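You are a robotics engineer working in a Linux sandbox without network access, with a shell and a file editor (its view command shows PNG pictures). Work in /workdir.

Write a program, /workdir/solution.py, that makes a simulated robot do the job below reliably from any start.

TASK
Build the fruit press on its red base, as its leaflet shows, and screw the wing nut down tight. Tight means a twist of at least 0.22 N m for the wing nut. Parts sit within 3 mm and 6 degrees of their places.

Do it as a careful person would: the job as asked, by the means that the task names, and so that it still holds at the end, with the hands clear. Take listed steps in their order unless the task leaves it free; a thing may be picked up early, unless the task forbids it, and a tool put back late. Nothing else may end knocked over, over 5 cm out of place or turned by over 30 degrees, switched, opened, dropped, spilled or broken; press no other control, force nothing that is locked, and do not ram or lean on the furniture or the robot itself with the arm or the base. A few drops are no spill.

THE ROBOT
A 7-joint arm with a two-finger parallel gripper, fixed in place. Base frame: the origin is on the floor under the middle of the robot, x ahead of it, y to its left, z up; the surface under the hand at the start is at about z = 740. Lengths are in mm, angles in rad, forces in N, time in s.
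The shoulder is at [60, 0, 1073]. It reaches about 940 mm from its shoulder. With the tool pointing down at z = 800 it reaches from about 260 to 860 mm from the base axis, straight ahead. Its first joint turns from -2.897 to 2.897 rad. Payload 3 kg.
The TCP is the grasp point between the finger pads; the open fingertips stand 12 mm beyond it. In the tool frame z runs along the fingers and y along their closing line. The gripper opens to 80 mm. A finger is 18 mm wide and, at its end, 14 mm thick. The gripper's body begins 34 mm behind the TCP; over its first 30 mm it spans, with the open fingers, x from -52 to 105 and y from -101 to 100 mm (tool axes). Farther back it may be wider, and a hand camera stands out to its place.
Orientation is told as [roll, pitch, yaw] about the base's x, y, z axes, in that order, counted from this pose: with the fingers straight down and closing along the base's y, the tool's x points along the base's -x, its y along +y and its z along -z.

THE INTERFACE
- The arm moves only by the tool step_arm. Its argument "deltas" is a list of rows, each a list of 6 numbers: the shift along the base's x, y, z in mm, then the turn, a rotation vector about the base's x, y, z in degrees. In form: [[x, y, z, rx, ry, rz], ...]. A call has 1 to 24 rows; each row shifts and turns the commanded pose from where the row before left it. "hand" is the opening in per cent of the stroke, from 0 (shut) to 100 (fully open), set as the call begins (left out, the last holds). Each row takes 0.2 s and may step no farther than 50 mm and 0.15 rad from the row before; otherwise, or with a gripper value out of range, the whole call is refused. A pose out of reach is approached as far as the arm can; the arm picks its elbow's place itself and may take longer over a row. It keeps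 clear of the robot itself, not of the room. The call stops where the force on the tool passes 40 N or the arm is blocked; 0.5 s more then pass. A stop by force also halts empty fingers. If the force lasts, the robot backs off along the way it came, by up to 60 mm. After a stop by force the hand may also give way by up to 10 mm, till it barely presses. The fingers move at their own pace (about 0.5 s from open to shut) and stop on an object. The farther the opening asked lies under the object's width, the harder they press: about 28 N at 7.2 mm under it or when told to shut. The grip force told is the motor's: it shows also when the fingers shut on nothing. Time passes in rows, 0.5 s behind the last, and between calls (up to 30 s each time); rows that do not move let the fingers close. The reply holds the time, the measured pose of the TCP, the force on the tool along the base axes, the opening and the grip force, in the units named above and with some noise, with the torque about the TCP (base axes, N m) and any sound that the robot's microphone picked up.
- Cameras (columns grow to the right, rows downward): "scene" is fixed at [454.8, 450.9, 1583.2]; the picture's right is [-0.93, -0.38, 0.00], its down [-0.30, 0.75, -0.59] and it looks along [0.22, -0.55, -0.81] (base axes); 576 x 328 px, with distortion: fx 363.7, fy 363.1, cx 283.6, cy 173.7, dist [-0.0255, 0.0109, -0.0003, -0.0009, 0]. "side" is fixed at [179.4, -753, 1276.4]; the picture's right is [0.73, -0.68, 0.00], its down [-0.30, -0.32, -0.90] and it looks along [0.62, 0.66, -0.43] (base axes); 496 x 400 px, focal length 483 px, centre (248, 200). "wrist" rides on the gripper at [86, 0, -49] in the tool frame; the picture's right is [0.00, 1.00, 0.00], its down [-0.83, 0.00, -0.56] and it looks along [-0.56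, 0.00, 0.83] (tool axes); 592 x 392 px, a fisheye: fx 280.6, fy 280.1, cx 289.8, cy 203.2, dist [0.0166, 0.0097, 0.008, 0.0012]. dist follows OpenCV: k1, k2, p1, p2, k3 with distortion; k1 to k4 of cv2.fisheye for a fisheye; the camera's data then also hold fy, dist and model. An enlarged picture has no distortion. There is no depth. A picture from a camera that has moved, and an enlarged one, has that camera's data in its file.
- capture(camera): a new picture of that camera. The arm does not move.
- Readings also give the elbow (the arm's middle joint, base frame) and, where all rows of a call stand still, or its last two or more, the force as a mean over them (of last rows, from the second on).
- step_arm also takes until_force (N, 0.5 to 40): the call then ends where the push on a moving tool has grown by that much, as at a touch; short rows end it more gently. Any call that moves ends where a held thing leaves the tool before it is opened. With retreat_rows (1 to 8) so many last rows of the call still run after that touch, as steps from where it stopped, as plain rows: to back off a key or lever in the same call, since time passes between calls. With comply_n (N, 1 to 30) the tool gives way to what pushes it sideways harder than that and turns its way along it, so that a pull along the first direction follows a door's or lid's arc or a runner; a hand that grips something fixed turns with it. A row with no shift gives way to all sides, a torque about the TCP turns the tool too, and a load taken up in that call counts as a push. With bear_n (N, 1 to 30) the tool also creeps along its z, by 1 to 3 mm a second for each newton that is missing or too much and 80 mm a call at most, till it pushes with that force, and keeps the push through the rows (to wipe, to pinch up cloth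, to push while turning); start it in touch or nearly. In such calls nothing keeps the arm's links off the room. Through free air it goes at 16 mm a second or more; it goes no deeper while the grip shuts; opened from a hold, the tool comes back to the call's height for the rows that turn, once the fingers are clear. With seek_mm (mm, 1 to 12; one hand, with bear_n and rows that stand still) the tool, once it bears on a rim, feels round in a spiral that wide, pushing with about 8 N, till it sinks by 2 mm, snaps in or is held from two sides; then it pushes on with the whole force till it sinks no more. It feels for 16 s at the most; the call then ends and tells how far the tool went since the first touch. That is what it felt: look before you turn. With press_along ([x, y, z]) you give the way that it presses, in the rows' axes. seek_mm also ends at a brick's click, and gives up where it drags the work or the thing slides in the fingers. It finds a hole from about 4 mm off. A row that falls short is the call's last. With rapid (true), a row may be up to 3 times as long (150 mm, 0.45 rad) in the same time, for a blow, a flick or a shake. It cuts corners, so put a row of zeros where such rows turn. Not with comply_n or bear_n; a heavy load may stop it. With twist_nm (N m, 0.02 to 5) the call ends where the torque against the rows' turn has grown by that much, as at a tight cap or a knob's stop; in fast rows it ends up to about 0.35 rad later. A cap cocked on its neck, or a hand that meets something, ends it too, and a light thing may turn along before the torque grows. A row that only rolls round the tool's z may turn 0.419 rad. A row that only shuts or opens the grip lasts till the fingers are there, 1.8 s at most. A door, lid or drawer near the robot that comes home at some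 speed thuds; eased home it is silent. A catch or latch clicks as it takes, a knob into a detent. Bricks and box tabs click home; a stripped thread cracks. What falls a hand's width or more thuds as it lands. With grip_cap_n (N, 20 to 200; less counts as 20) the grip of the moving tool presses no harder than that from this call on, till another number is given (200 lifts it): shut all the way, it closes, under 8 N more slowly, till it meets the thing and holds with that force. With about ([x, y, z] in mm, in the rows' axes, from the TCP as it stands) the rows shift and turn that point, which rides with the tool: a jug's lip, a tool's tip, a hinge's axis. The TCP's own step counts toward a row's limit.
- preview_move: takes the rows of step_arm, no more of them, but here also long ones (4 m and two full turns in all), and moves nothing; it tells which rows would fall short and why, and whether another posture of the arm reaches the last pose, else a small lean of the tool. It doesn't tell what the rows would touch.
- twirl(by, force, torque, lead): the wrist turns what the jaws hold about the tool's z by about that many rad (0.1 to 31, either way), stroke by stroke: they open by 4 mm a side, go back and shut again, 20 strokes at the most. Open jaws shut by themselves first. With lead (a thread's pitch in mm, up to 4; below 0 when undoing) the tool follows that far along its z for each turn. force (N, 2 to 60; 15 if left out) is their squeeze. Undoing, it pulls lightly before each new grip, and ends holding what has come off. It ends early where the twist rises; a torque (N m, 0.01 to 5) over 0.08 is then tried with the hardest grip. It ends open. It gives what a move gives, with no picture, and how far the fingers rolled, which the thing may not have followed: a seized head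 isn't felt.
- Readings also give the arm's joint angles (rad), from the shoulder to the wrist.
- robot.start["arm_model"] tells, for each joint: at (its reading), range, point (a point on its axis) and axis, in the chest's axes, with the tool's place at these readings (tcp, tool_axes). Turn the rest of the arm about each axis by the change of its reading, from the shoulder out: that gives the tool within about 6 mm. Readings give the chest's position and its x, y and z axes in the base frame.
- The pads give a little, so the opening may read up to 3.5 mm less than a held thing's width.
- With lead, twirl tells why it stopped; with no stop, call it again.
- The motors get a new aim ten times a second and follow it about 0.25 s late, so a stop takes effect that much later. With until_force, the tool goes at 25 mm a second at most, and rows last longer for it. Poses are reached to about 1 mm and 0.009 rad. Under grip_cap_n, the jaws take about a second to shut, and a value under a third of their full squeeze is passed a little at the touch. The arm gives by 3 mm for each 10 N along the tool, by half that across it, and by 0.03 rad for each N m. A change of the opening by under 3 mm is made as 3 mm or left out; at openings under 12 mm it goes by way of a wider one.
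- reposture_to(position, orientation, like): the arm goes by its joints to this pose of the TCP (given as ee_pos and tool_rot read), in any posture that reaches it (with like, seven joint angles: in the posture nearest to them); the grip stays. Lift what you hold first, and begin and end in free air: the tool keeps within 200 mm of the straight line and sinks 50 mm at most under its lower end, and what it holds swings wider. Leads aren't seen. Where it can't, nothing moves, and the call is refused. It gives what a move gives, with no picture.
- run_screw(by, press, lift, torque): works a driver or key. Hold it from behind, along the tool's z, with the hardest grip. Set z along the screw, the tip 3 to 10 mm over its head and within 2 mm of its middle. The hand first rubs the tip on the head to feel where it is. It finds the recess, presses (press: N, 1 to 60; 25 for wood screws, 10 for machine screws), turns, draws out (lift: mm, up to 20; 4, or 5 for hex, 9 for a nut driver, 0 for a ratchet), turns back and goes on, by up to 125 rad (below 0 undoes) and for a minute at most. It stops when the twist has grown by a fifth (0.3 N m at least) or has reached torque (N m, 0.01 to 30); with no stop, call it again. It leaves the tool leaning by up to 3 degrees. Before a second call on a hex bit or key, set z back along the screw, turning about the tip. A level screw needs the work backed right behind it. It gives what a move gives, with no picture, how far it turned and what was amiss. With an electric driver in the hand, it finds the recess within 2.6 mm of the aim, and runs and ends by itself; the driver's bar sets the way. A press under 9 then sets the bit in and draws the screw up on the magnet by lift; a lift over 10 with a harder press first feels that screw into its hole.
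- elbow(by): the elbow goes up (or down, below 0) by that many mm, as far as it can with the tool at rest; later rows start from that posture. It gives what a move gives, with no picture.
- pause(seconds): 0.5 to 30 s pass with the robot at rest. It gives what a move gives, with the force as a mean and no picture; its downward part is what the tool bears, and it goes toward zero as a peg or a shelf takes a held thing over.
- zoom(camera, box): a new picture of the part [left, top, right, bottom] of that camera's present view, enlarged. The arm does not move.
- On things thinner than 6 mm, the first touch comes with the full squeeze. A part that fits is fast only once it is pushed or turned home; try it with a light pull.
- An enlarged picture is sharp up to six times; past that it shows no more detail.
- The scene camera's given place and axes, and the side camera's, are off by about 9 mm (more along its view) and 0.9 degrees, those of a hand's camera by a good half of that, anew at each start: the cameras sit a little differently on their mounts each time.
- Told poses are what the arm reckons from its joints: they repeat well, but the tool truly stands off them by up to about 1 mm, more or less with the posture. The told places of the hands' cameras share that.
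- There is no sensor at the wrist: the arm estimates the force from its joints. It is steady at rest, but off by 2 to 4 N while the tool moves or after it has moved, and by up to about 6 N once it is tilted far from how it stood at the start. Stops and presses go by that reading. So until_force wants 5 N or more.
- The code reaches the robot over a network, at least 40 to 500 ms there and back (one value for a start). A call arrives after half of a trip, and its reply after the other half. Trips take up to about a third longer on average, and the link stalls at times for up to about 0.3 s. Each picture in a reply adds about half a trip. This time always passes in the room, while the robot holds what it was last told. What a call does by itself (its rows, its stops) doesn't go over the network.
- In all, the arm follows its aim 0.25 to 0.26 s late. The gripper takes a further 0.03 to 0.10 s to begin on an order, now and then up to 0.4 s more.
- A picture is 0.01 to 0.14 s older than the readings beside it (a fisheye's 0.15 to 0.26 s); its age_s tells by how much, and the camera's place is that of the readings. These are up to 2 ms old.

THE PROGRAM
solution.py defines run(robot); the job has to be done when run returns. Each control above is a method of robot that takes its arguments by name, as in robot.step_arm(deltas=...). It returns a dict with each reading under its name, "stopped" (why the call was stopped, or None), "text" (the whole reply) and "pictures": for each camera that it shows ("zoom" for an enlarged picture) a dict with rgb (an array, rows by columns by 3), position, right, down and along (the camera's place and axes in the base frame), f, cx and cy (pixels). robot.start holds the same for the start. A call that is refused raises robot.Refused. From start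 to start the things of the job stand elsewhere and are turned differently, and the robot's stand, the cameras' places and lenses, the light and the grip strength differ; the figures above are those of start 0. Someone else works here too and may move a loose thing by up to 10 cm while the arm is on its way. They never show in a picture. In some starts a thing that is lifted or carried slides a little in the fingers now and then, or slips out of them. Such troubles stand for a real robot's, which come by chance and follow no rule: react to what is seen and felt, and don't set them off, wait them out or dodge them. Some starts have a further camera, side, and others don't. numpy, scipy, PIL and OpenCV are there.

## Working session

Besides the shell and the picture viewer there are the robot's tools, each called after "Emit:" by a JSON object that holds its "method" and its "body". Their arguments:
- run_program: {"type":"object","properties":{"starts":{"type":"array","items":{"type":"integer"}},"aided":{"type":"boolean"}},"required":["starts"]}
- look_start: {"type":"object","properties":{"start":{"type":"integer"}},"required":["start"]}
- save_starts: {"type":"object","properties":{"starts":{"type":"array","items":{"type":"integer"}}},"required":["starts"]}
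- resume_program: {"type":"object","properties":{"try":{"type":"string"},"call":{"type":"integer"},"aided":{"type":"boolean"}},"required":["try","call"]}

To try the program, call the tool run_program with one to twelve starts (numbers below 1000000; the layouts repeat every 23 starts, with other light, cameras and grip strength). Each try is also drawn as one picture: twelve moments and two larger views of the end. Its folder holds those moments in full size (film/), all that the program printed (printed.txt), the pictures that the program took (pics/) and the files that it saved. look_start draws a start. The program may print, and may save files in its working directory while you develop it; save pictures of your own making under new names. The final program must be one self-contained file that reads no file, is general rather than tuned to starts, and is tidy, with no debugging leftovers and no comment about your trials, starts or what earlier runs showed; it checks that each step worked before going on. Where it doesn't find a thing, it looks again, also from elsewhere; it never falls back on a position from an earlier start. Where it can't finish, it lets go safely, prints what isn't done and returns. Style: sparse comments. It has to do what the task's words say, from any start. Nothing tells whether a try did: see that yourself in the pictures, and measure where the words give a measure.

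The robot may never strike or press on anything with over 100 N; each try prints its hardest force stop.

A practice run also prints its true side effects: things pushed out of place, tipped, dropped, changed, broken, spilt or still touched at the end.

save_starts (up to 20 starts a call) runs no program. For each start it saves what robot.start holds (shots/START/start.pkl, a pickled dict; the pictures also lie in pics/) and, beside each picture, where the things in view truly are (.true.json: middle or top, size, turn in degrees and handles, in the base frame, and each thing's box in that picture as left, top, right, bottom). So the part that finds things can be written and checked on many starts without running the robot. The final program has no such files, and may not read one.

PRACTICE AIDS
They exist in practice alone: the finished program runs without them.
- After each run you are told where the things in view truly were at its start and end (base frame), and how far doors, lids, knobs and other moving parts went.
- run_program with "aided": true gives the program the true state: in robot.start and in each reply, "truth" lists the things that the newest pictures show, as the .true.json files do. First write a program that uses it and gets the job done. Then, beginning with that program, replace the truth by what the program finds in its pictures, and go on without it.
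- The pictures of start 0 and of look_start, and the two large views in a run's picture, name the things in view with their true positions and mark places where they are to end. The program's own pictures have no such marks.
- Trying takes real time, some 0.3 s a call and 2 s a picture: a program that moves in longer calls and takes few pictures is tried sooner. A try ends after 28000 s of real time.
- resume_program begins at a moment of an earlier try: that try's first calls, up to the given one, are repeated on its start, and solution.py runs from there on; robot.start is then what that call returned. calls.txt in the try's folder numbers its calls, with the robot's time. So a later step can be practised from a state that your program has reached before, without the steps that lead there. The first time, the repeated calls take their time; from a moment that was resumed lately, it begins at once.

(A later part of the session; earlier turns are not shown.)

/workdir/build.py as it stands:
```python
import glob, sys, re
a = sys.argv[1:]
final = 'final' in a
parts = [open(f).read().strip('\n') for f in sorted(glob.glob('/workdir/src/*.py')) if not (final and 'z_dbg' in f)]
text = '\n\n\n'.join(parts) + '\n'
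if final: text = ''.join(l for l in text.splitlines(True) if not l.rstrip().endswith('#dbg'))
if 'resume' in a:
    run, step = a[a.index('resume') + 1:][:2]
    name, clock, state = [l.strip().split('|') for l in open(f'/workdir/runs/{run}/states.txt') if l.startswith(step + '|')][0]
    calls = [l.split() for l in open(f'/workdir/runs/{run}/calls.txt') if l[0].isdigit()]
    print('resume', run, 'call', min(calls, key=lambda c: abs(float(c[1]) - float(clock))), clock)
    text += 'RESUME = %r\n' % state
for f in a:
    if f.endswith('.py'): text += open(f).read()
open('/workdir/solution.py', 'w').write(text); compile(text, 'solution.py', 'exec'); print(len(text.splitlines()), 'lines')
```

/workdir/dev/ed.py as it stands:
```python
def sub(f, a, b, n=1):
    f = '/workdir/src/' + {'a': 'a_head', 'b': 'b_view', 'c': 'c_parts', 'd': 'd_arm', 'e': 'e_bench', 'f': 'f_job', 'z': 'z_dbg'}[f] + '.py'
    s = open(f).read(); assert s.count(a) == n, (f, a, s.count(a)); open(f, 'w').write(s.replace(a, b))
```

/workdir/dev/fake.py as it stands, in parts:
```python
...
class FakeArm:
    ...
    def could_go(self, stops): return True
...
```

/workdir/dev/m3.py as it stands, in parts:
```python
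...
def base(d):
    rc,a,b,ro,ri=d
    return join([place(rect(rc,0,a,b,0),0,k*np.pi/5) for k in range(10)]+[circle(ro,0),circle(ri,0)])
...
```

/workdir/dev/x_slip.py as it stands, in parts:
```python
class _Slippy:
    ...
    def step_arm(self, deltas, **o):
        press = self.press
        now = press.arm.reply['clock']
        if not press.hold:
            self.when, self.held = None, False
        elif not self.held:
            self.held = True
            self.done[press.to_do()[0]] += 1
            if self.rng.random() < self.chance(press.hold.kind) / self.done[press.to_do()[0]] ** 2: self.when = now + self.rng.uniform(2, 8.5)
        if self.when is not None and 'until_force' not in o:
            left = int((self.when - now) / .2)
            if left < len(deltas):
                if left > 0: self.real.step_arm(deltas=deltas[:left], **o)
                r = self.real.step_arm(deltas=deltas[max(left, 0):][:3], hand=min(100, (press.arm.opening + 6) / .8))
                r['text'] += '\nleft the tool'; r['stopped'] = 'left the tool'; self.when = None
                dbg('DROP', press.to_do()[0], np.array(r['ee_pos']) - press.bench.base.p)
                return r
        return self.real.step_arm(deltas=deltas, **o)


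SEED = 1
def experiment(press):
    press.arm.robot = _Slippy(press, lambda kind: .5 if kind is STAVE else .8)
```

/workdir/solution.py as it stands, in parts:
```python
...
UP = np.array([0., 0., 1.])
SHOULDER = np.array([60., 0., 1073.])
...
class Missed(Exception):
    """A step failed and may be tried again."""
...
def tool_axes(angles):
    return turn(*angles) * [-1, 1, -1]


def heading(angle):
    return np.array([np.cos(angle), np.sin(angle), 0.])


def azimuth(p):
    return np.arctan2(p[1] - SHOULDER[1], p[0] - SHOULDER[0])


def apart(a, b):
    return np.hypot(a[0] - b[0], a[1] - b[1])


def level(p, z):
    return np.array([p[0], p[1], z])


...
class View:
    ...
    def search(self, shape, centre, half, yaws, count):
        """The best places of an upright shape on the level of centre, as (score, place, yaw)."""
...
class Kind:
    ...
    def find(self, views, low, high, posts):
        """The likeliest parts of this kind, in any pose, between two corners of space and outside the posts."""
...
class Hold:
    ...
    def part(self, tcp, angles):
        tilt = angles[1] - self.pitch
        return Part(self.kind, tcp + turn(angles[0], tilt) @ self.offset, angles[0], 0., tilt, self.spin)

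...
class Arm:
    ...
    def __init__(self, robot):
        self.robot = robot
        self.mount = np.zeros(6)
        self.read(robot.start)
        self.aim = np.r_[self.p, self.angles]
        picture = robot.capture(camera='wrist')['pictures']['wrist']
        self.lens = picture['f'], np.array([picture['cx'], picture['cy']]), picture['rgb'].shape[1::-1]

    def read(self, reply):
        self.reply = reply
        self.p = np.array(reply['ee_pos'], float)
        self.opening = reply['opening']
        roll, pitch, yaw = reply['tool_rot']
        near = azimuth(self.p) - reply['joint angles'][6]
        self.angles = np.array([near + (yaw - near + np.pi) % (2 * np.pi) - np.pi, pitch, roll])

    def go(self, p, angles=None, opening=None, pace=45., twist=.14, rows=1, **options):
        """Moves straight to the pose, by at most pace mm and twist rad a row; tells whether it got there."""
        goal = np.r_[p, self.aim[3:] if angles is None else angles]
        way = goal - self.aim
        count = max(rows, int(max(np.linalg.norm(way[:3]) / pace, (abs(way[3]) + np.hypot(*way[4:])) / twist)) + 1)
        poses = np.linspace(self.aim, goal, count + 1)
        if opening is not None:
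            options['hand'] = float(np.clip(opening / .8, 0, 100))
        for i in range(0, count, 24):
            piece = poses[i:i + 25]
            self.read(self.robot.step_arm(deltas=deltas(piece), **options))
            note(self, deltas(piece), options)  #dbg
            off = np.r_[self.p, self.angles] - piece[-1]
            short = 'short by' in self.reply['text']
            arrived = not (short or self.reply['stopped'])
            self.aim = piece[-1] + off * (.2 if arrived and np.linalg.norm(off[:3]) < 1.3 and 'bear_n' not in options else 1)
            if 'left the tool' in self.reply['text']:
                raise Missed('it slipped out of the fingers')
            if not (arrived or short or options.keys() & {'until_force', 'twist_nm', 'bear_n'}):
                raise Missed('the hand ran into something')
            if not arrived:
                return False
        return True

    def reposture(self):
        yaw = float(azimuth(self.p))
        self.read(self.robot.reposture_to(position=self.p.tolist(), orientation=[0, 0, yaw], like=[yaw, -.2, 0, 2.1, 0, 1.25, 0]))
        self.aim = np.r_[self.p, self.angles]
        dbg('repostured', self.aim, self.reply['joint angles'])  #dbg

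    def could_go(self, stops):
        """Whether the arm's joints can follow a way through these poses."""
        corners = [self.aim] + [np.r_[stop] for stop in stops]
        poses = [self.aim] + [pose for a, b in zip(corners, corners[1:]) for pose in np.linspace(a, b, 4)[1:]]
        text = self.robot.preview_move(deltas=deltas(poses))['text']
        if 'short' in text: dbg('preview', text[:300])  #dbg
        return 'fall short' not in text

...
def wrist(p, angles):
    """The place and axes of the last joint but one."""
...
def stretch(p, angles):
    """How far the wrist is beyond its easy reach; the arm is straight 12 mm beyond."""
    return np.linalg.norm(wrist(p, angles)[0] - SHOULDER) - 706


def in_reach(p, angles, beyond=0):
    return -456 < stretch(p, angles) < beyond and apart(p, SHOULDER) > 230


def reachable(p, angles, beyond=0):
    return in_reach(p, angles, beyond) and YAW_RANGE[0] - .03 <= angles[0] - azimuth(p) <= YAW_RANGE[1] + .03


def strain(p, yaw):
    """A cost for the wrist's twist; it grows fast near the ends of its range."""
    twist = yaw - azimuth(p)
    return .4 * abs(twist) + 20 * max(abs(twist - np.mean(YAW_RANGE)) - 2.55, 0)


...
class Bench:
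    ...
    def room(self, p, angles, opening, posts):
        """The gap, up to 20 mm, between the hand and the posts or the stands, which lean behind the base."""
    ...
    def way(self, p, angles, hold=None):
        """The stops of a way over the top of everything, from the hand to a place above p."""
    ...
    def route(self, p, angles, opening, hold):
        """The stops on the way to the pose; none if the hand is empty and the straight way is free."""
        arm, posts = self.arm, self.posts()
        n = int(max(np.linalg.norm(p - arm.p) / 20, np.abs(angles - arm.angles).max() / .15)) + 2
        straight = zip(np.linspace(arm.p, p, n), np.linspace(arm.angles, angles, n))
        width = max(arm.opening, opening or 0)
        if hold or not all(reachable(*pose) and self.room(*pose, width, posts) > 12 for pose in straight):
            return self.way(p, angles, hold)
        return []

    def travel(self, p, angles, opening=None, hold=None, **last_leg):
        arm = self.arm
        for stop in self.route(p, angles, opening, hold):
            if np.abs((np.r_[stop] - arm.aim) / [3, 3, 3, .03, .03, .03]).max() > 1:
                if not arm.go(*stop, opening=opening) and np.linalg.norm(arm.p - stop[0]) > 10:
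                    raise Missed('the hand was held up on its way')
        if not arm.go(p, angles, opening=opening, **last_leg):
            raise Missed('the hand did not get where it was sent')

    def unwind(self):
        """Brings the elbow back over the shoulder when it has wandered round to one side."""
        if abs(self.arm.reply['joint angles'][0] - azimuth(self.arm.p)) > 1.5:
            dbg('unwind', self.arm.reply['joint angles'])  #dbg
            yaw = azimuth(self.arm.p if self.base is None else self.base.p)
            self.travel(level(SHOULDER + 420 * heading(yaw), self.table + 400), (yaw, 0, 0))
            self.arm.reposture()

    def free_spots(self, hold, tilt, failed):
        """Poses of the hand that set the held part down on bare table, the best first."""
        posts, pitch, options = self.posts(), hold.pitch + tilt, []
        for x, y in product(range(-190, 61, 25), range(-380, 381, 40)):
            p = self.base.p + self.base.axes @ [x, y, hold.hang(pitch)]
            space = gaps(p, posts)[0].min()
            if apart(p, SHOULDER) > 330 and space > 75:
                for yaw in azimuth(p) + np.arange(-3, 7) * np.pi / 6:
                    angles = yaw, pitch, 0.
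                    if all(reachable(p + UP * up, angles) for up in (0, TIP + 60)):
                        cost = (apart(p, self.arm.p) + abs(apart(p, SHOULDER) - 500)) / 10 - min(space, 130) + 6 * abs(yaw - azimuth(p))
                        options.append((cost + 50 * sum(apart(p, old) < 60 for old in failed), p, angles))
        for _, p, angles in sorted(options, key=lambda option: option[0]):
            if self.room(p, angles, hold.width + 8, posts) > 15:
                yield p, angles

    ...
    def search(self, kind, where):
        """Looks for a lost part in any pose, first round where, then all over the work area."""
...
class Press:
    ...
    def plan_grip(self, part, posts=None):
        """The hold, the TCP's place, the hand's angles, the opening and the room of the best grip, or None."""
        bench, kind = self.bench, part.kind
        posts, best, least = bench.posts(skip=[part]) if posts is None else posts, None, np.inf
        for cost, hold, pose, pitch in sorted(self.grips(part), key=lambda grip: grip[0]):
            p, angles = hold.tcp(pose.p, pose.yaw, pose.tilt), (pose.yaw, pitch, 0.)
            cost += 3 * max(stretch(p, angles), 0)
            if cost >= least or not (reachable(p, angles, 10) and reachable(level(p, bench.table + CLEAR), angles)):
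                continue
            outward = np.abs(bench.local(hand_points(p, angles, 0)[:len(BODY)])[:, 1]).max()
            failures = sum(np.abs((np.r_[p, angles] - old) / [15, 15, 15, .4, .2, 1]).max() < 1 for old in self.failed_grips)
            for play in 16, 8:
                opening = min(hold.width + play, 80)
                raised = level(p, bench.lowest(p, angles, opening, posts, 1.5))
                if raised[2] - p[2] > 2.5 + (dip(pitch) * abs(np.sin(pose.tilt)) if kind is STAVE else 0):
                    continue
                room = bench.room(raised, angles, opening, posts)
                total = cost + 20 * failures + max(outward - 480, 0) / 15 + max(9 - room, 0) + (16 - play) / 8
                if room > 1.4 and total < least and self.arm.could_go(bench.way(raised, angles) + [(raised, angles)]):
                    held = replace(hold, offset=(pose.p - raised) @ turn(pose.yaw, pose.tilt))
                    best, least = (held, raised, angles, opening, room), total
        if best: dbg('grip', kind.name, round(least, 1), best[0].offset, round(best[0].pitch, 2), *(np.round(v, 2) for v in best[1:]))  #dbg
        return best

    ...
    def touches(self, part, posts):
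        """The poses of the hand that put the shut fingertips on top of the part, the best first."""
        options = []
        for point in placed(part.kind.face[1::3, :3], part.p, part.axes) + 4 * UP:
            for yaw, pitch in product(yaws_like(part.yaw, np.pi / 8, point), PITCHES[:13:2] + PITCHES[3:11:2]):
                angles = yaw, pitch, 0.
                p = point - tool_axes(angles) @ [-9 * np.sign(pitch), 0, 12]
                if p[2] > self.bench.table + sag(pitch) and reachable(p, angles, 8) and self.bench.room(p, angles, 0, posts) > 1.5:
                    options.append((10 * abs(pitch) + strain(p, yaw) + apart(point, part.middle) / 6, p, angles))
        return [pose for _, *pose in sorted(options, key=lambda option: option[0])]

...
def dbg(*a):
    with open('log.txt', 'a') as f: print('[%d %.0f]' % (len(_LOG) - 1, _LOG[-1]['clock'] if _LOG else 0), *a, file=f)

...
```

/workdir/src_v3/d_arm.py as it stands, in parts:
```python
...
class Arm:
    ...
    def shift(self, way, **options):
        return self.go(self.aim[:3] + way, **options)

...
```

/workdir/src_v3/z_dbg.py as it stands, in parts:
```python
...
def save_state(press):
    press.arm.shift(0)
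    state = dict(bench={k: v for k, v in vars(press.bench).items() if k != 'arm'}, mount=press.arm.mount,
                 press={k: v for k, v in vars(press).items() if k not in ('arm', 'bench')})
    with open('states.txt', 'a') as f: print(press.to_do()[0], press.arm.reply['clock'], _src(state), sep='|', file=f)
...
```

View /workdir/runs/042_start12/film.png

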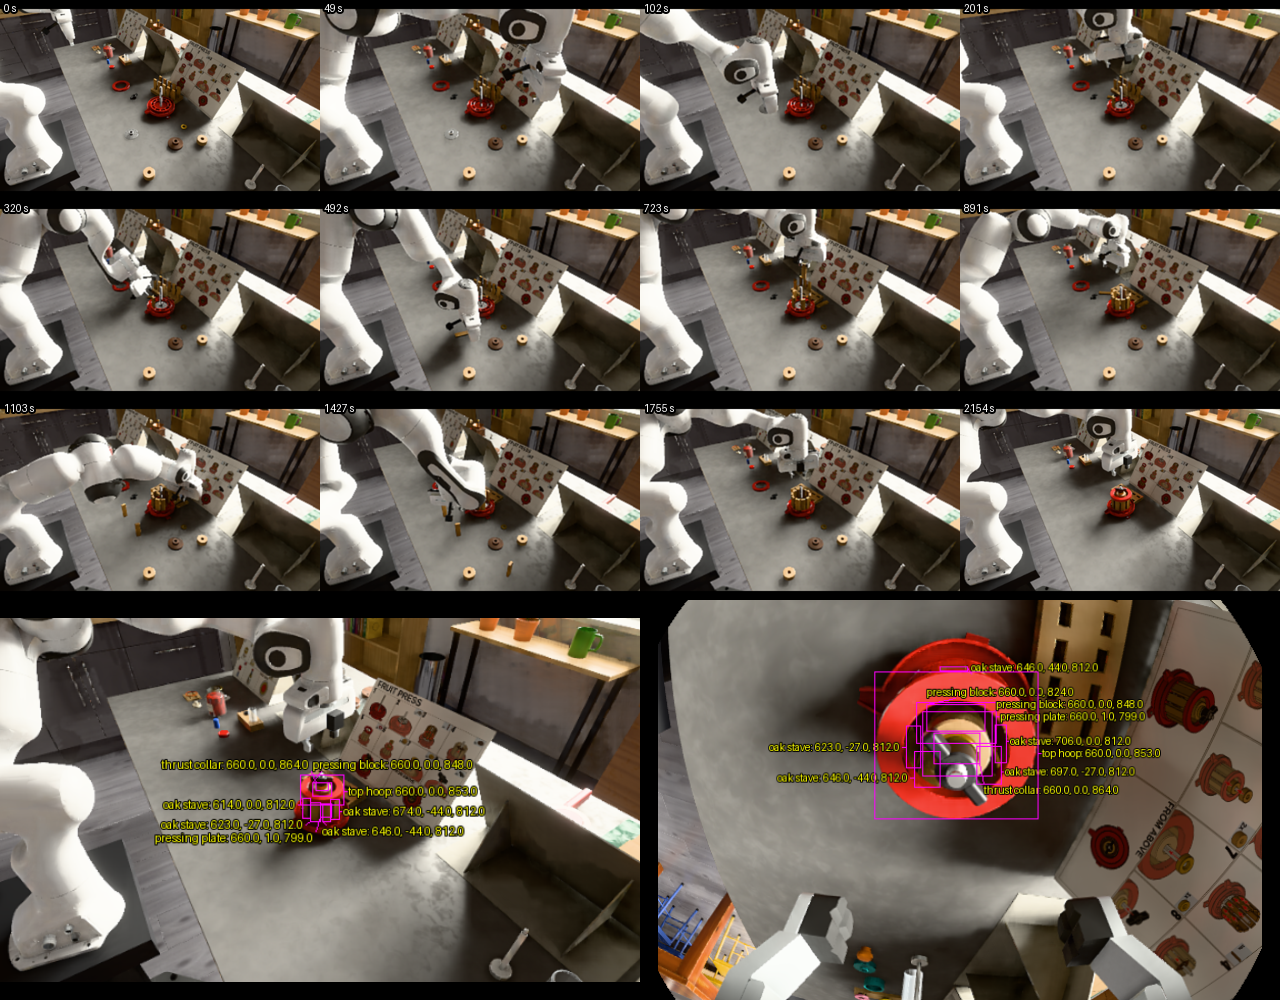

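```bash
cd /workdir; grep -v preview runs/042_start12/log.txt | cut -c1-200 | sed -n 22,50p; grep -c preview runs/042_start12/log.txt; awk '$1>1195 && $1<1500' runs/042_start12/moves.txt | cut -c1-330 | head -40
```

```text
[10 1166] grip stave 17.7 [ 11.89  -0.   -76.2 ] -0.97 [ 514.46 -356.31  756.2 ] [2.48 0.6  0.  ] 38.0 14.36
[11 1198] last look stave [ 0.7  -0.16] 0.98 1.0
[11 1198] set down [ 544.59 -379.93  815.6 ] [-1.19 -0.97  0.  ] 0.0
[11 1198] down at 1.5012378714047827 [ 548.95 -390.46  739.31]
[11 1198] stave [469.82  60.1  739.71] [1.72 0.   0.  ] pocket 5.03 1.89
[11 1198] MISSED stave 8 the hand did not get where it was sent
[11 1198] MISSED stave 8 there is no way to grip it
[13 1631] unwind [1.998, 0.515, -2.491, 2.513, 0.408, 1.098, -1.817]
[13 1631] repostured [ 479.4    0.3 1140.6    0.     0.    -0. ] [-0.068, -0.436, 0.061, 2.339, 0.026, 1.239, -0.026]
[17 1657] examined stave [476.69 -80.36 785.04] [([469.6, -100.3, 782.0], 0.01, 0.84), ([469.6, -100.4, 781.9], 0.01, 0.83), ([469.4, -100.7, 783.4], 0.01, 0.78)]
[17 1657] found stave [ 469.83 -100.06  739.71] -1.8282113412718426 0.0 0.0 0.8374336369363597
[17 1657] stave [469.82  60.1  739.71] [-1.43  0.    0.  ] pocket 5.03 1.89
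[18 1665] last look [ 0.44 -0.64  0.  ] 0.88
[19 1681] held stave [ 0.35  0.   -0.17] 0.2 deg 0.97
[19 1681] release [673.7 -43.  867.5] 4.7 of 4.7
[20 1692] seat stave 0.82
[20 1692] stave [ 469.83 -100.06  739.71] [1.31 0.   0.  ] pocket 5.66 2.51
[21 1696] last look [-0.62 -0.06  0.  ] 0.71
[22 1708] held stave [ 1.43  0.   -0.64] -1.1 deg 0.94
[22 1708] release [698.5 -27.3 868.9] 3.4 of 5.0
[23 1719] seat stave 0.86
[23 1719] stave [ 548.95 -390.46  739.71] [-1.19  0.    0.  ] pocket 1.26 -1.88
[24 1728] last look [0.07 0.79 0.  ] 0.76
[25 1741] held stave [ 0.89  0.   -0.19] -0.3 deg 0.99
[25 1741] release [674.2  44.9 867.5] 4.4 of 4.5
[26 1752] seat stave 0.88
[26 1752] grip pressing plate 0.0 [  0.   0. -26.] 0.0 [ 593.43 -237.56  765.71] [-0.52  0.    0.  ] 46 20.0
[27 1760] last look pressing plate [-1.39 -0.09] 0.76 0.81
[28 1773] held pressing plate [-0.19  0.    0.71] 0.6 deg 0.90
2556
1195.7 24 [ -26.8   21.1 -127.5  -14.1   15.6  160.1] {'hand': 47.5} -> [ 518.6 -358.   802.5] [ 2.13  0.54 -0.01] F [4.7, 0.5, 2.1] [-0.02, 0.44, -0.21] op 38.0 elb [194.9, -197.1, 1296.1] J [-1.09  0.57  0.34  2.12 -1.84  0.27 -1.2 ] 
1197.0 3 [ -3.4   2.6 -15.9  -2.8  -2.5  20. ] {'hand': 47.5} -> [ 514.7 -356.   787. ] [2.48 0.6  0.  ] F [4.0, 1.3, 1.0] [-0.11, 0.29, -0.31] op 38.0 elb [180.9, -226.9, 1274.0] J [-1.21  0.67  0.43  2.04 -2.39  0.15 -1.06] 
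1197.9 1 [0. 0. 0. 0. 0. 0.] {} -> [ 514.6 -356.1  786.9] [ 2.48  0.6  -0.  ] F [3.9, 1.3, 0.6] [-0.13, 0.27, -0.29] op 38.0 elb [180.9, -226.9, 1274.0] J [-1.21  0.67  0.43  2.04 -2.39  0.15 -1.06] 
1199.0 1 [-0.1 -0.1 -6.   0.   0.   0. ] {} -> [ 514.7 -355.9  780.4] [ 2.48  0.6  -0.  ] F [3.0, 0.6, 1.4] [0.0, 0.2, -0.19] op 38.0 elb [182.3, -230.0, 1270.0] J [-1.22  0.69  0.44  2.03 -2.41  0.16 -1.05] 
1200.6 5 [ -0.   -0.1 -24.3   0.    0.    0. ] {'until_force': 7} -> [ 514.9 -355.9  755.7] [ 2.48  0.6  -0.  ] F [2.8, 1.9, 1.5] [-0.24, 0.33, -0.26] op 38.0 elb [183.9, -242.8, 1251.8] J [-1.23  0.76  0.45  2.01 -2.46  0.2  -1.03] 
1201.8 2 [0. 0. 0. 0. 0. 0.] {'hand': 0.0} -> [ 514.6 -356.   755.7] [ 2.48  0.6  -0.  ] F [2.8, 1.8, 1.7] [-0.23, 0.34, -0.28] op 21.0 elb [183.9, -242.8, 1251.8] J [-1.23  0.76  0.45  2.01 -2.46  0.2  -1.03] 
1202.7 1 [0. 0. 3. 0. 0. 0.] {} -> [ 514.8 -355.8  759.1] [ 2.48  0.6  -0.  ] F [2.6, 0.7, 0.4] [-0.15, 0.28, -0.29] op 21.0 elb [180.9, -244.1, 1254.0] J [-1.25  0.75  0.47  2.02 -2.44  0.2  -1.05] 
1203.9 3 [ 0.  0. 40.  0.  0.  0.] {} -> [ 514.6 -355.3  799.2] [ 2.48  0.6  -0.  ] F [2.7, 1.0, -0.8] [-0.15, 0.16, -0.2] op 21.0 elb [179.1, -221.1, 1281.9] J [-1.22  0.64  0.43  2.06 -2.35  0.13 -1.09] 
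1204.8 1 [0. 0. 0. 0. 0. 0.] {} -> [ 514.7 -355.5  799.3] [ 2.48  0.6  -0.  ] F [2.6, 0.8, -0.8] [-0.12, 0.14, -0.18] op 21.0 elb [179.1, -221.1, 1281.9] J [-1.22  0.64  0.43  2.05 -2.35  0.13 -1.09] 
1205.8 2 [0. 0. 0. 0. 0. 0.] {'hand': 0.0} -> [ 514.7 -355.5  799.3] [ 2.48  0.6  -0.  ] F [2.6, 0.8, -0.7] [-0.13, 0.15, -0.18] op 21.0 elb [179.1, -221.1, 1281.9] J [-1.22  0.64  0.43  2.05 -2.35  0.13 -1.09] 
1207.3 3 [  0.    0.  130.6   0.    0.    0. ] {} -> [ 515.2 -355.7  930.1] [ 2.48  0.6  -0.  ] F [2.0, 0.9, 0.2] [-0.21, 0.16, -0.25] op 21.0 elb [160.0, -124.8, 1357.9] J [-0.95  0.26  0.11  2.32 -1.28 -0.08 -2.03] 
1208.3 1 [ 0.4  0.1  3.4  0.  -0.  -0.1] {} -> [ 515.  -355.8  932.8] [ 2.48  0.6  -0.  ] F [1.8, 1.0, 0.0] [-0.21, 0.19, -0.17] op 21.0 elb [156.9, -124.2, 1359.0] J [-0.98  0.25  0.14  2.33 -1.23 -0.08 -2.08] 
1209.4 2 [ 0.  0. 66. -0. -0. -0.] {} -> [ 514.7 -356.3  999. ] [ 2.48  0.6  -0.  ] F [2.7, 0.3, -0.7] [-0.12, 0.27, -0.22] op 21.0 elb [121.0, -81.0, 1383.1] J [-1.58  0.08  0.86  2.46 -0.4   0.04 -2.83] 
1210.5 2 [ 0.1  0.1  0.   5.2  6.8 -0.1] {} -> [ 515.9 -355.2  998.5] [2.47 0.45 0.  ] F [4.4, 0.8, -0.2] [-0.29, 0.38, -0.18] op 21.0 elb [122.1, -77.0, 1383.9] J [-1.66  0.08  0.98  2.39 -0.22  0.26 -2.98] 
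1215.9 24 [  21.3  -17.7    0.1   24.9  -11.4 -152.7] {} -> [ 536.8 -372.7  998.8] [-0.19 -0.21 -0.  ] F [1.4, 2.0, 0.9] [-0.29, 0.14, -0.11] op 21.0 elb [143.1, -111.1, 1368.7] J [-1.28  0.2   0.61  2.1  -0.03  0.69 -0.48] 
1218.3 9 [  8.   -6.6   0.   -8.6 -10.4 -57.3] {} -> [ 545.3 -378.7  998.5] [-1.18 -0.45 -0.01] F [2.4, 1.4, 0.1] [-0.18, 0.22, -0.06] op 21.0 elb [155.1, -91.1, 1371.9] J [-0.95  0.16  0.3   2.18 -0.62  0.48  1.03] 
1221.7 4 [ -0.7  -1.2   0.7 -27.3 -11.4  -0.3] {} -> [ 544.2 -379.7 1000.2] [-1.19 -0.97  0.01] F [3.7, 2.8, 1.6] [-0.17, 0.3, -0.37] op 21.0 elb [285.1, 81.0, 1294.8] J [ 0.69  0.74 -1.39  2.4  -0.27 -0.22  1.15] 
1222.5 1 [  0.1  -0.  -11.2  -0.1   0.   -0. ] {} -> [ 543.8 -380.3  988.4] [-1.19 -0.97  0.01] F [3.8, 1.3, 1.2] [-0.06, 0.32, -0.29] op 21.0 elb [293.0, 80.1, 1288.0] J [ 0.67  0.77 -1.36  2.4  -0.26 -0.24  1.16] 
1223.8 3 [   0.2    0.1 -127.6   -0.1    0.     0. ] {} -> [ 544.1 -379.4  860.4] [-1.19 -0.97  0.01] F [4.8, 0.9, 0.8] [0.0, 0.3, -0.34] op 21.0 elb [356.0, 75.0, 1189.0] J [ 0.49  1.08 -1.1   2.34 -0.09 -0.42  1.28] 
1224.6 1 [  0.1  -0.1 -15.3  -0.1   0.   -0. ] {} -> [ 544.9 -380.   845.4] [-1.2  -0.97  0.01] F [3.3, 0.6, 2.2] [0.0, 0.31, -0.2] op 21.0 elb [360.9, 73.0, 1176.2] J [ 0.48  1.12 -1.07  2.32 -0.07 -0.43  1.29] 
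1227.5 11 [ -0.1   0.  -30.    0.    0.    0. ] {'until_force': 7} -> [ 544.7 -379.9  816.8] [-1.19 -0.97  0.01] F [3.1, 0.4, 5.2] [-0.01, 0.37, -0.22] op 21.0 elb [368.9, 75.0, 1145.0] J [ 0.47  1.22 -1.06  2.29 -0.1  -0.46  1.4 ] 
1228.7 2 [0. 0. 0. 0. 0. 0.] {'hand': 36.25} -> [ 544.8 -380.2  815.9] [-1.19 -0.97  0.01] F [3.5, 0.3, 2.4] [0.03, 0.36, -0.23] op 29.0 elb [370.0, 75.2, 1144.0] J [ 0.47  1.22 -1.06  2.29 -0.1  -0.46  1.4 ] 
1230.0 3 [ 0.  0. 16.  0.  0.  0.] {} -> [ 544.7 -380.2  832.1] [-1.19 -0.97  0.01] F [3.2, 1.0, -1.0] [-0.19, 0.28, -0.26] op 29.0 elb [366.0, 76.0, 1159.0] J [ 0.48  1.18 -1.08  2.31 -0.12 -0.44  1.38] 
1231.2 3 [ 0.   0.  97.2  0.   0.   0. ] {} -> [ 544.  -380.1  928.9] [-1.19 -0.96  0.01] F [3.1, 1.6, 0.2] [-0.16, 0.26, -0.32] op 29.0 elb [327.0, 78.0, 1245.2] J [ 0.57  0.91 -1.23  2.39 -0.21 -0.34  1.24] 
1232.0 1 [0. 0. 0. 0. 0. 0.] {} -> [ 544.1 -380.3  928.8] [-1.19 -0.97  0.01] F [3.1, 1.7, 0.0] [-0.19, 0.27, -0.33] op 29.0 elb [327.1, 79.0, 1244.0] J [ 0.57  0.92 -1.23  2.39 -0.21 -0.34  1.24] 
1237.2 24 [-64.  377.3 -54.6  -2.1  36.  142.7] {'hand': 32.5} -> [489.6 -64.6 881.5] [ 0.89 -0.28 -0.01] F [1.0, 0.5, 0.6] [-0.08, -0.01, -0.07] op 26.0 elb [232.9, -84.9, 1335.9] J [-0.58  0.38  0.28  2.11 -2.85 -0.57  1.69] ['out of reach, approached as far as the arm can: row 21 (row 21: joint 5, 6 at its end (1 i']
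1238.1 1 [0. 0. 0. 0. 0. 0.] {} -> [489.6 -64.4 881.6] [ 0.89 -0.28 -0.01] F [1.0, 0.7, 0.6] [-0.09, -0.01, -0.07] op 26.0 elb [232.9, -84.9, 1335.9] J [-0.57  0.38  0.28  2.11 -2.85 -0.57  1.69] 
1238.9 2 [ 0.   0.  48.2  0.   0.   0. ] {} -> [488.8 -63.5 886.3] [ 0.89 -0.28 -0.02] F [1.5, 1.2, 0.4] [-0.1, 0.11, 0.03] op 26.0 elb [229.1, -83.0, 1340.0] J [-0.57  0.36  0.28  2.12 -2.85 -0.57  1.69] ['out of reach, approached as far as the arm can: row 1 (row 1: joint 5, 6 at its end (1 is ']
1430.4 1 [0. 0. 0. 0. 0. 0.] {} -> [488.8 -63.6 886.2] [ 0.89 -0.28 -0.02] F [1.5, 1.3, 0.4] [-0.13, 0.13, 0.01] op 26.0 elb [229.1, -83.0, 1340.0] J [-0.57  0.37  0.28  2.12 -2.85 -0.57  1.69] 
1431.2 1 [ 0.   0.  43.4  0.   0.   0. ] {} -> [488.8 -63.8 891. ] [ 0.89 -0.28 -0.02] F [0.3, 1.4, -0.7] [-0.12, -0.06, -0.13] op 26.0 elb [226.9, -81.0, 1340.9] J [-0.57  0.36  0.27  2.12 -2.84 -0.58  1.69] ['out of reach, approached as far as the arm can: row 1 (row 1: joint 5, 6 at its end (1 is ']
```

```bash
cd /workdir; grep -h "  ! " runs/03[4-9]*/log.txt runs/042*/log.txt | grep -v heard | cut -c1-190 | head -40; grep -h "out of reach" runs/03[4-9]*/moves.txt | wc -l
```

```text
[96 969]   ! 978.0 [709.6  49.6 886.9] ['stopped in row 1: the force on the tool passed its limit at 40 N (the readings are from af']
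10
```

```bash
cd /workdir; grep -H "out of reach" runs/03[4-9]*/moves.txt | sed 's/F \[.*op/op/' | cut -c1-330; grep -o "preview would fall short.*" runs/03[4-9]*/log.txt | sed 's/row [0-9, ]*(row [0-9]*://' | sed 's/short by.*//' | cut -d: -f2- | sort | uniq -c | sort -rn | head
```

```text
runs/038_start31/moves.txt:697.4 3 [  -0.1    0.1 -128.4    0.     0.     0. ] {} -> [ 471.4 -361.6  958.5] [-0.72 -0.87 -0.  ] op 21.5 elb [166.1, -92.8, 1367.1] J [-0.72  0.19  0.    2.65  0.   -0.57 -0.  ] ['out of reach, approached as far as the arm can: row 1 (row 1: joint 6 at its end (1 is at ']
runs/039_start13/moves.txt:329.2 3 [  -0.7   -1.  -130.1    0.1   -0.5   -0. ] {} -> [595.2 281.9 990. ] [ 0.48 -0.97  0.01] op 20.6 elb [202.1, 74.0, 1358.1] J [ 0.48  0.26  0.    2.49 -0.01 -0.57  0.01] ['out of reach, approached as far as the arm can: row 1 (row 1: joint 6 at its end (1 is at ']
runs/039_start13/moves.txt:1190.3 11 [ -0.9  -0.7 -30.7   0.    0.    0. ] {'until_force': 7} -> [ 493.6 -278.9  844.7] [-1.1  -0.98  0.01] op 20.9 elb [324.1, 171.1, 1161.1] J [-2.33 -1.18  2.    2.64 -0.08 -0.58  1.46] ['out of reach, approached as far as the arm can: row 2 (row 2: joint 6 at its end (1 is at ']
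runs/039_start14/moves.txt:256.4 3 [  -0.2   -0.1 -127.5    0.     0.    -0. ] {} -> [519.5 159.2 870.6] [-0.19 -0.97 -0.01] op 21.3 elb [77.0, 293.0, 1216.0] J [-1.37 -1.    2.    2.75  0.08 -0.57  1.2 ] ['out of reach, approached as far as the arm can: row 3 (row 3: joint 6 at its end (1 is at ']
runs/039_start17/moves.txt:282.8 3 [  -0.2    0.1 -108.7    0.     0.     0. ] {} -> [446.8 289.6 934. ] [ 0.65 -0.78 -0.  ] op 21.2 elb [152.9, 69.0, 1378.9] J [ 0.63  0.11  0.01  2.83 -0.   -0.57 -0.  ] ['out of reach, approached as far as the arm can: row 2 (row 2: joint 6 at its end (1 is at ']
runs/039_start17/moves.txt:310.2 10 [ -0.1   0.  -29.9   0.    0.    0. ] {'until_force': 7} -> [679.2 126.8 822.2] [ 0.2  -0.78  0.  ] op 21.1 elb [320.1, 45.1, 1266.2] J [ 0.15  0.68  0.06  2.25  0.05 -0.57 -0.07] ['out of reach, approached as far as the arm can: row 9 (row 9: joint 6 at its end (1 is at ']
runs/039_start17/moves.txt:356.8 1 [  1.2  -0.8 -15.   -0.   -0.1   0.2] {} -> [134.6 601.5 853.7] [ 1.45 -0.78 -0.  ] op 21.1 elb [86.1, 235.9, 1297.1] J [ 1.47  0.56 -0.02  2.37 -0.   -0.57  0.01] ['out of reach, approached as far as the arm can: row 1 (row 1: joint 6 at its end (1 is at ']
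runs/039_start17/moves.txt:358.4 13 [ -0.   -0.9 -38.3   0.    0.    0. ] {'until_force': 7} -> [134.7 601.8 845.3] [ 1.45 -0.77 -0.01] op 21.1 elb [79.0, 240.9, 1292.1] J [ 1.52  0.58 -0.09  2.36 -0.05 -0.57  0.08] ['out of reach, approached as far as the arm can: row 5 (row 5: joint 6 at its end (1 is at ']
runs/039_start17/moves.txt:365.4 4 [   0.1   -0.3 -139.2    0.     0.     0. ] {'until_force': 7} -> [135.2 602.1 842.2] [ 1.45 -0.77 -0.01] op 21.1 elb [85.9, 242.9, 1289.9] J [ 1.47  0.59 -0.03  2.36 -0.   -0.58  0.01] ['out of reach, approached as far as the arm can: row 3 (row 3: joint 6 at its end (1 is at ']
runs/039_start18/moves.txt:509.6 10 [ -0.   -0.  -29.9   0.    0.    0. ] {'until_force': 7} -> [ 469.6 -329.1  826.9] [-1.2  -0.97 -0.01] op 9.3 elb [348.0, 132.8, 1149.0] J [-2.48 -1.21  2.03  2.58 -0.09 -0.57  1.47] ['out of reach, approached as far as the arm can: row 8 (row 8: joint 6 at its end (1 is at ']
      8 preview would fall short:  joint 5 at its end (1 is at the shoulder); 
      5 preview would fall short:  joint 6 at its end (1 is at the shoulder); 
      1 preview would fall short:  the arm would meet the robot's body; 
      1 preview would fall short:  joint 7 at its end (1 is at the shoulder); 
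      1 preview would fall short:  joint 2, 5 at its end (1 is at the shoulder); 
```

```bash
cd /workdir; cat dev/ed.py; cat dev/fake.py; cat > /tmp/e7.py <<'EOF'
exec(open('/workdir/dev/ed.py').read())
sub('d', """        self.mount = np.zeros(6)
        self.read(robot.start)""", """        self.mount, self.cramped = np.zeros(6), False
        self.read(robot.start)""")
sub('d', """            arrived = not (short or self.reply['stopped'])
""", """            arrived = not (short or self.reply['stopped'])
            self.cramped |= short and 'at its end' in self.reply['text']
""")
sub('d', """        self.aim = np.r_[self.p, self.angles]
        dbg('repostured'""", """        self.aim, self.cramped = np.r_[self.p, self.angles], False
        dbg('repostured'""")
sub('d', """dbg('preview', text[:300])""", """dbg('preview', text[text.find('(row'):][:70])""")
sub('d', """def in_reach(p, angles, beyond=0):""", '''def cramp(p, angles):
    """A cost for pointing the fingers above the forearm's line, where the wrist flips or comes to its end."""
    arm = wrist(p, angles)[0] - SHOULDER
    length = np.linalg.norm(arm)
    slope = .21 - np.arcsin(arm[2] / length) + np.arccos(min((length + 47600 / length) / 786, 1))
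    return 40 * max(tool_axes(angles)[:, 2] @ (heading(azimuth(p)) * np.sin(slope) + UP * np.cos(slope)) + .1, 0)


def in_reach(p, angles, beyond=0):''')
sub('e', """        if hold or not all(reachable(*pose) and self.room(*pose, width, posts) > 12 for pose in straight):
            return self.way(p, angles, hold)
        return []
""", """        free = not hold and all(reachable(*pose) and not cramp(*pose) and self.room(*pose, width, posts) > 12 for pose in straight)
        return [] if free else self.way(p, angles, hold)
""")
sub('e', """        arm = self.arm
        for stop in self.route(p, angles, opening, hold):
            if np.abs((np.r_[stop] - arm.aim) / [3, 3, 3, .03, .03, .03]).max() > 1:
                if not arm.go(*stop, opening=opening) and np.linalg.norm(arm.p - stop[0]) > 10:
                    raise Missed('the hand was held up on its way')
        if not arm.go(p, angles, opening=opening, **last_leg):
            raise Missed('the hand did not get where it was sent')
""", """        for stop in self.route(p, angles, opening, hold):
            if np.abs((np.r_[stop] - self.arm.aim) / [3, 3, 3, .03, .03, .03]).max() > 1:
                self.arm.go_or_return(*stop, 10, opening=opening)
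        self.arm.go_or_return(p, angles, 0, opening=opening, **last_leg)
""")
sub('d', """    def reposture(self):""", """    def go_or_return(self, p, angles, slack, **options):
        start = self.aim
        if not self.go(p, angles, **options) and np.linalg.norm(self.p - p) > slack:
            self.go(start[:3], start[3:])
            raise Missed('the hand was held up on its way')

    def reposture(self):""")
sub('e', '''        """Brings the elbow back over the shoulder when it has wandered round to one side."""
        if abs(self.arm.reply['joint angles'][0] - azimuth(self.arm.p)) > 1.5:
            dbg('unwind', self.arm.reply['joint angles'])  #dbg
            yaw = azimuth(self.arm.p if self.base is None else self.base.p)
            self.travel(level(SHOULDER + 420 * heading(yaw), self.table + 400), (yaw, 0, 0))
            self.arm.reposture()
''', '''        """Brings the arm back to its usual posture when the elbow has wandered round or a joint has met its end."""
        arm = self.arm
        if arm.cramped or abs(arm.reply['joint angles'][0] - azimuth(arm.p)) > 1.5:
            dbg('unwind', arm.reply['joint angles'])  #dbg
            yaw = azimuth(arm.p if self.base is None else self.base.p)
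            home = level(SHOULDER + 420 * heading(yaw), self.table + 400), (yaw, 0, 0)
            if arm.could_go(self.route(*home, None, None) + [home]):
                self.travel(*home)
            elif arm.could_go([upright := (level(arm.p, home[0][2]), (arm.angles[0], 0, 0))]):
                arm.go(*upright)
            else:
                return
            arm.reposture(*home)
''')
sub('d', """    def reposture(self):
        yaw = float(azimuth(self.p))
        self.read(self.robot.reposture_to(position=self.p.tolist(), orientation=[0, 0, yaw], like=[yaw, -.2, 0, 2.1, 0, 1.25, 0]))
""", """    def reposture(self, p, angles):
        yaw = float(angles[0])
        self.read(self.robot.reposture_to(position=p.tolist(), orientation=[0, 0, yaw], like=[yaw, -.2, 0, 2.1, 0, 1.25, 0]))
""")
sub('e', """                        options.append((cost + 50 * sum(apart(p, old) < 60 for old in failed), p, angles))""",
 """                        options.append((cost + 3 * cramp(p, angles) + 50 * sum(apart(p, old) < 60 for old in failed), p, angles))""")
sub('f', """            cost += 3 * max(stretch(p, angles), 0)
""", """            cost += 3 * max(stretch(p, angles), 0) + cramp(p, angles)
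""")
sub('f', """options.append((10 * abs(pitch) + strain(p, yaw) + apart(point, part.middle) / 6, p, angles))""",
 """options.append((10 * abs(pitch) + strain(p, yaw) + cramp(p, angles) + apart(point, part.middle) / 6, p, angles))""")
EOF
python3 /tmp/e7.py; python3 build.py
cat > dev/t_cramp.py <<'EOF'
import re, glob, numpy as np
exec(open('/workdir/solution.py').read())
rows=[]
for f in glob.glob('/workdir/runs/03[89]*/moves.txt')+glob.glob('/workdir/runs/042*/moves.txt'):
    for l in open(f):
        m=re.search(r'-> \[(.*?)\] \[(.*?)\].* J \[(.*?)\]', l)
        p,a,J=(np.array(g.split(),float) for g in m.groups())
        rows.append((cramp(p,a),J[4],J[5],a[1], f.split('/')[-2][:3]=='038'))
r=np.array(rows)
for lo,hi in((-1,1e-9),(1e-9,4),(4,10),(10,20),(20,99)):
    s=r[(r[:,0]>lo)&(r[:,0]<=hi)]
    print(lo,hi,len(s),int(s[:,4].sum()),'J6',np.percentile(s[:,2],[0,5,50,95]).round(2),'|J5|',np.percentile(abs(s[:,1]),[50,95,100]).round(2))
EOF
python3 dev/t_cramp.py
```

```text
def sub(f, a, b, n=1):
    f = '/workdir/src/' + {'a': 'a_head', 'b': 'b_view', 'c': 'c_parts', 'd': 'd_arm', 'e': 'e_bench', 'f': 'f_job', 'z': 'z_dbg'}[f] + '.py'
    s = open(f).read(); assert s.count(a) == n, (f, a, s.count(a)); open(f, 'w').write(s.replace(a, b))
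exec(open('/workdir/dev/lib.py').read())
class FakeArm:
    p = np.array([500., 0, 1000]); angles = np.zeros(3); opening = 80; aim = np.r_[p, angles]
    def could_go(self, stops): return True
def press_at(run, step, nth=0):
    st = eval([l for l in open(f'/workdir/runs/{run}/states.txt') if l.startswith(step + '|')][nth].split('|')[2])
    press = Press.__new__(Press); press.arm = FakeArm(); press.bench = Bench(press.arm)
    vars(press.bench).update(st['bench']); vars(press).update(st['press']); press.arm.mount = st["mount"]; press.failed_spots = []; press.hemmed_in = None
    return press
1683 lines
-1 1e-09 12269 7451 J6 [-0.58  0.47  0.88  1.46] |J5| [0.27 0.87 2.85]
1e-09 4 67 31 J6 [0.04 0.05 0.21 0.63] |J5| [0.69 1.21 1.22]
4 10 39 9 J6 [-0.15 -0.13  0.15  0.59] |J5| [0.76 0.97 0.97]
10 20 67 3 J6 [-0.43 -0.41 -0.22  0.42] |J5| [0.38 1.84 2.25]
20 99 158 31 J6 [-0.58 -0.57 -0.32  1.48] |J5| [0.38 2.72 2.86]
```

```bash
cd /workdir; sed -i 's/self.rng.uniform(2, 8.5)/self.rng.uniform(1.8, 7.5)/; s/^SEED = 1/SEED = 2/; s/.5 if kind is STAVE else .8/.35 if kind is STAVE else .7/' dev/x_slip.py; python3 - <<'EOF'
exec(open('/workdir/dev/ed.py').read())
sub('z', """    press.arm.shift(0)
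    state""", """    try: press.arm.shift(0)
    except Missed: pass
    state""")
EOF
python3 build.py dev/x_slip.py
```

```text
1715 lines
```

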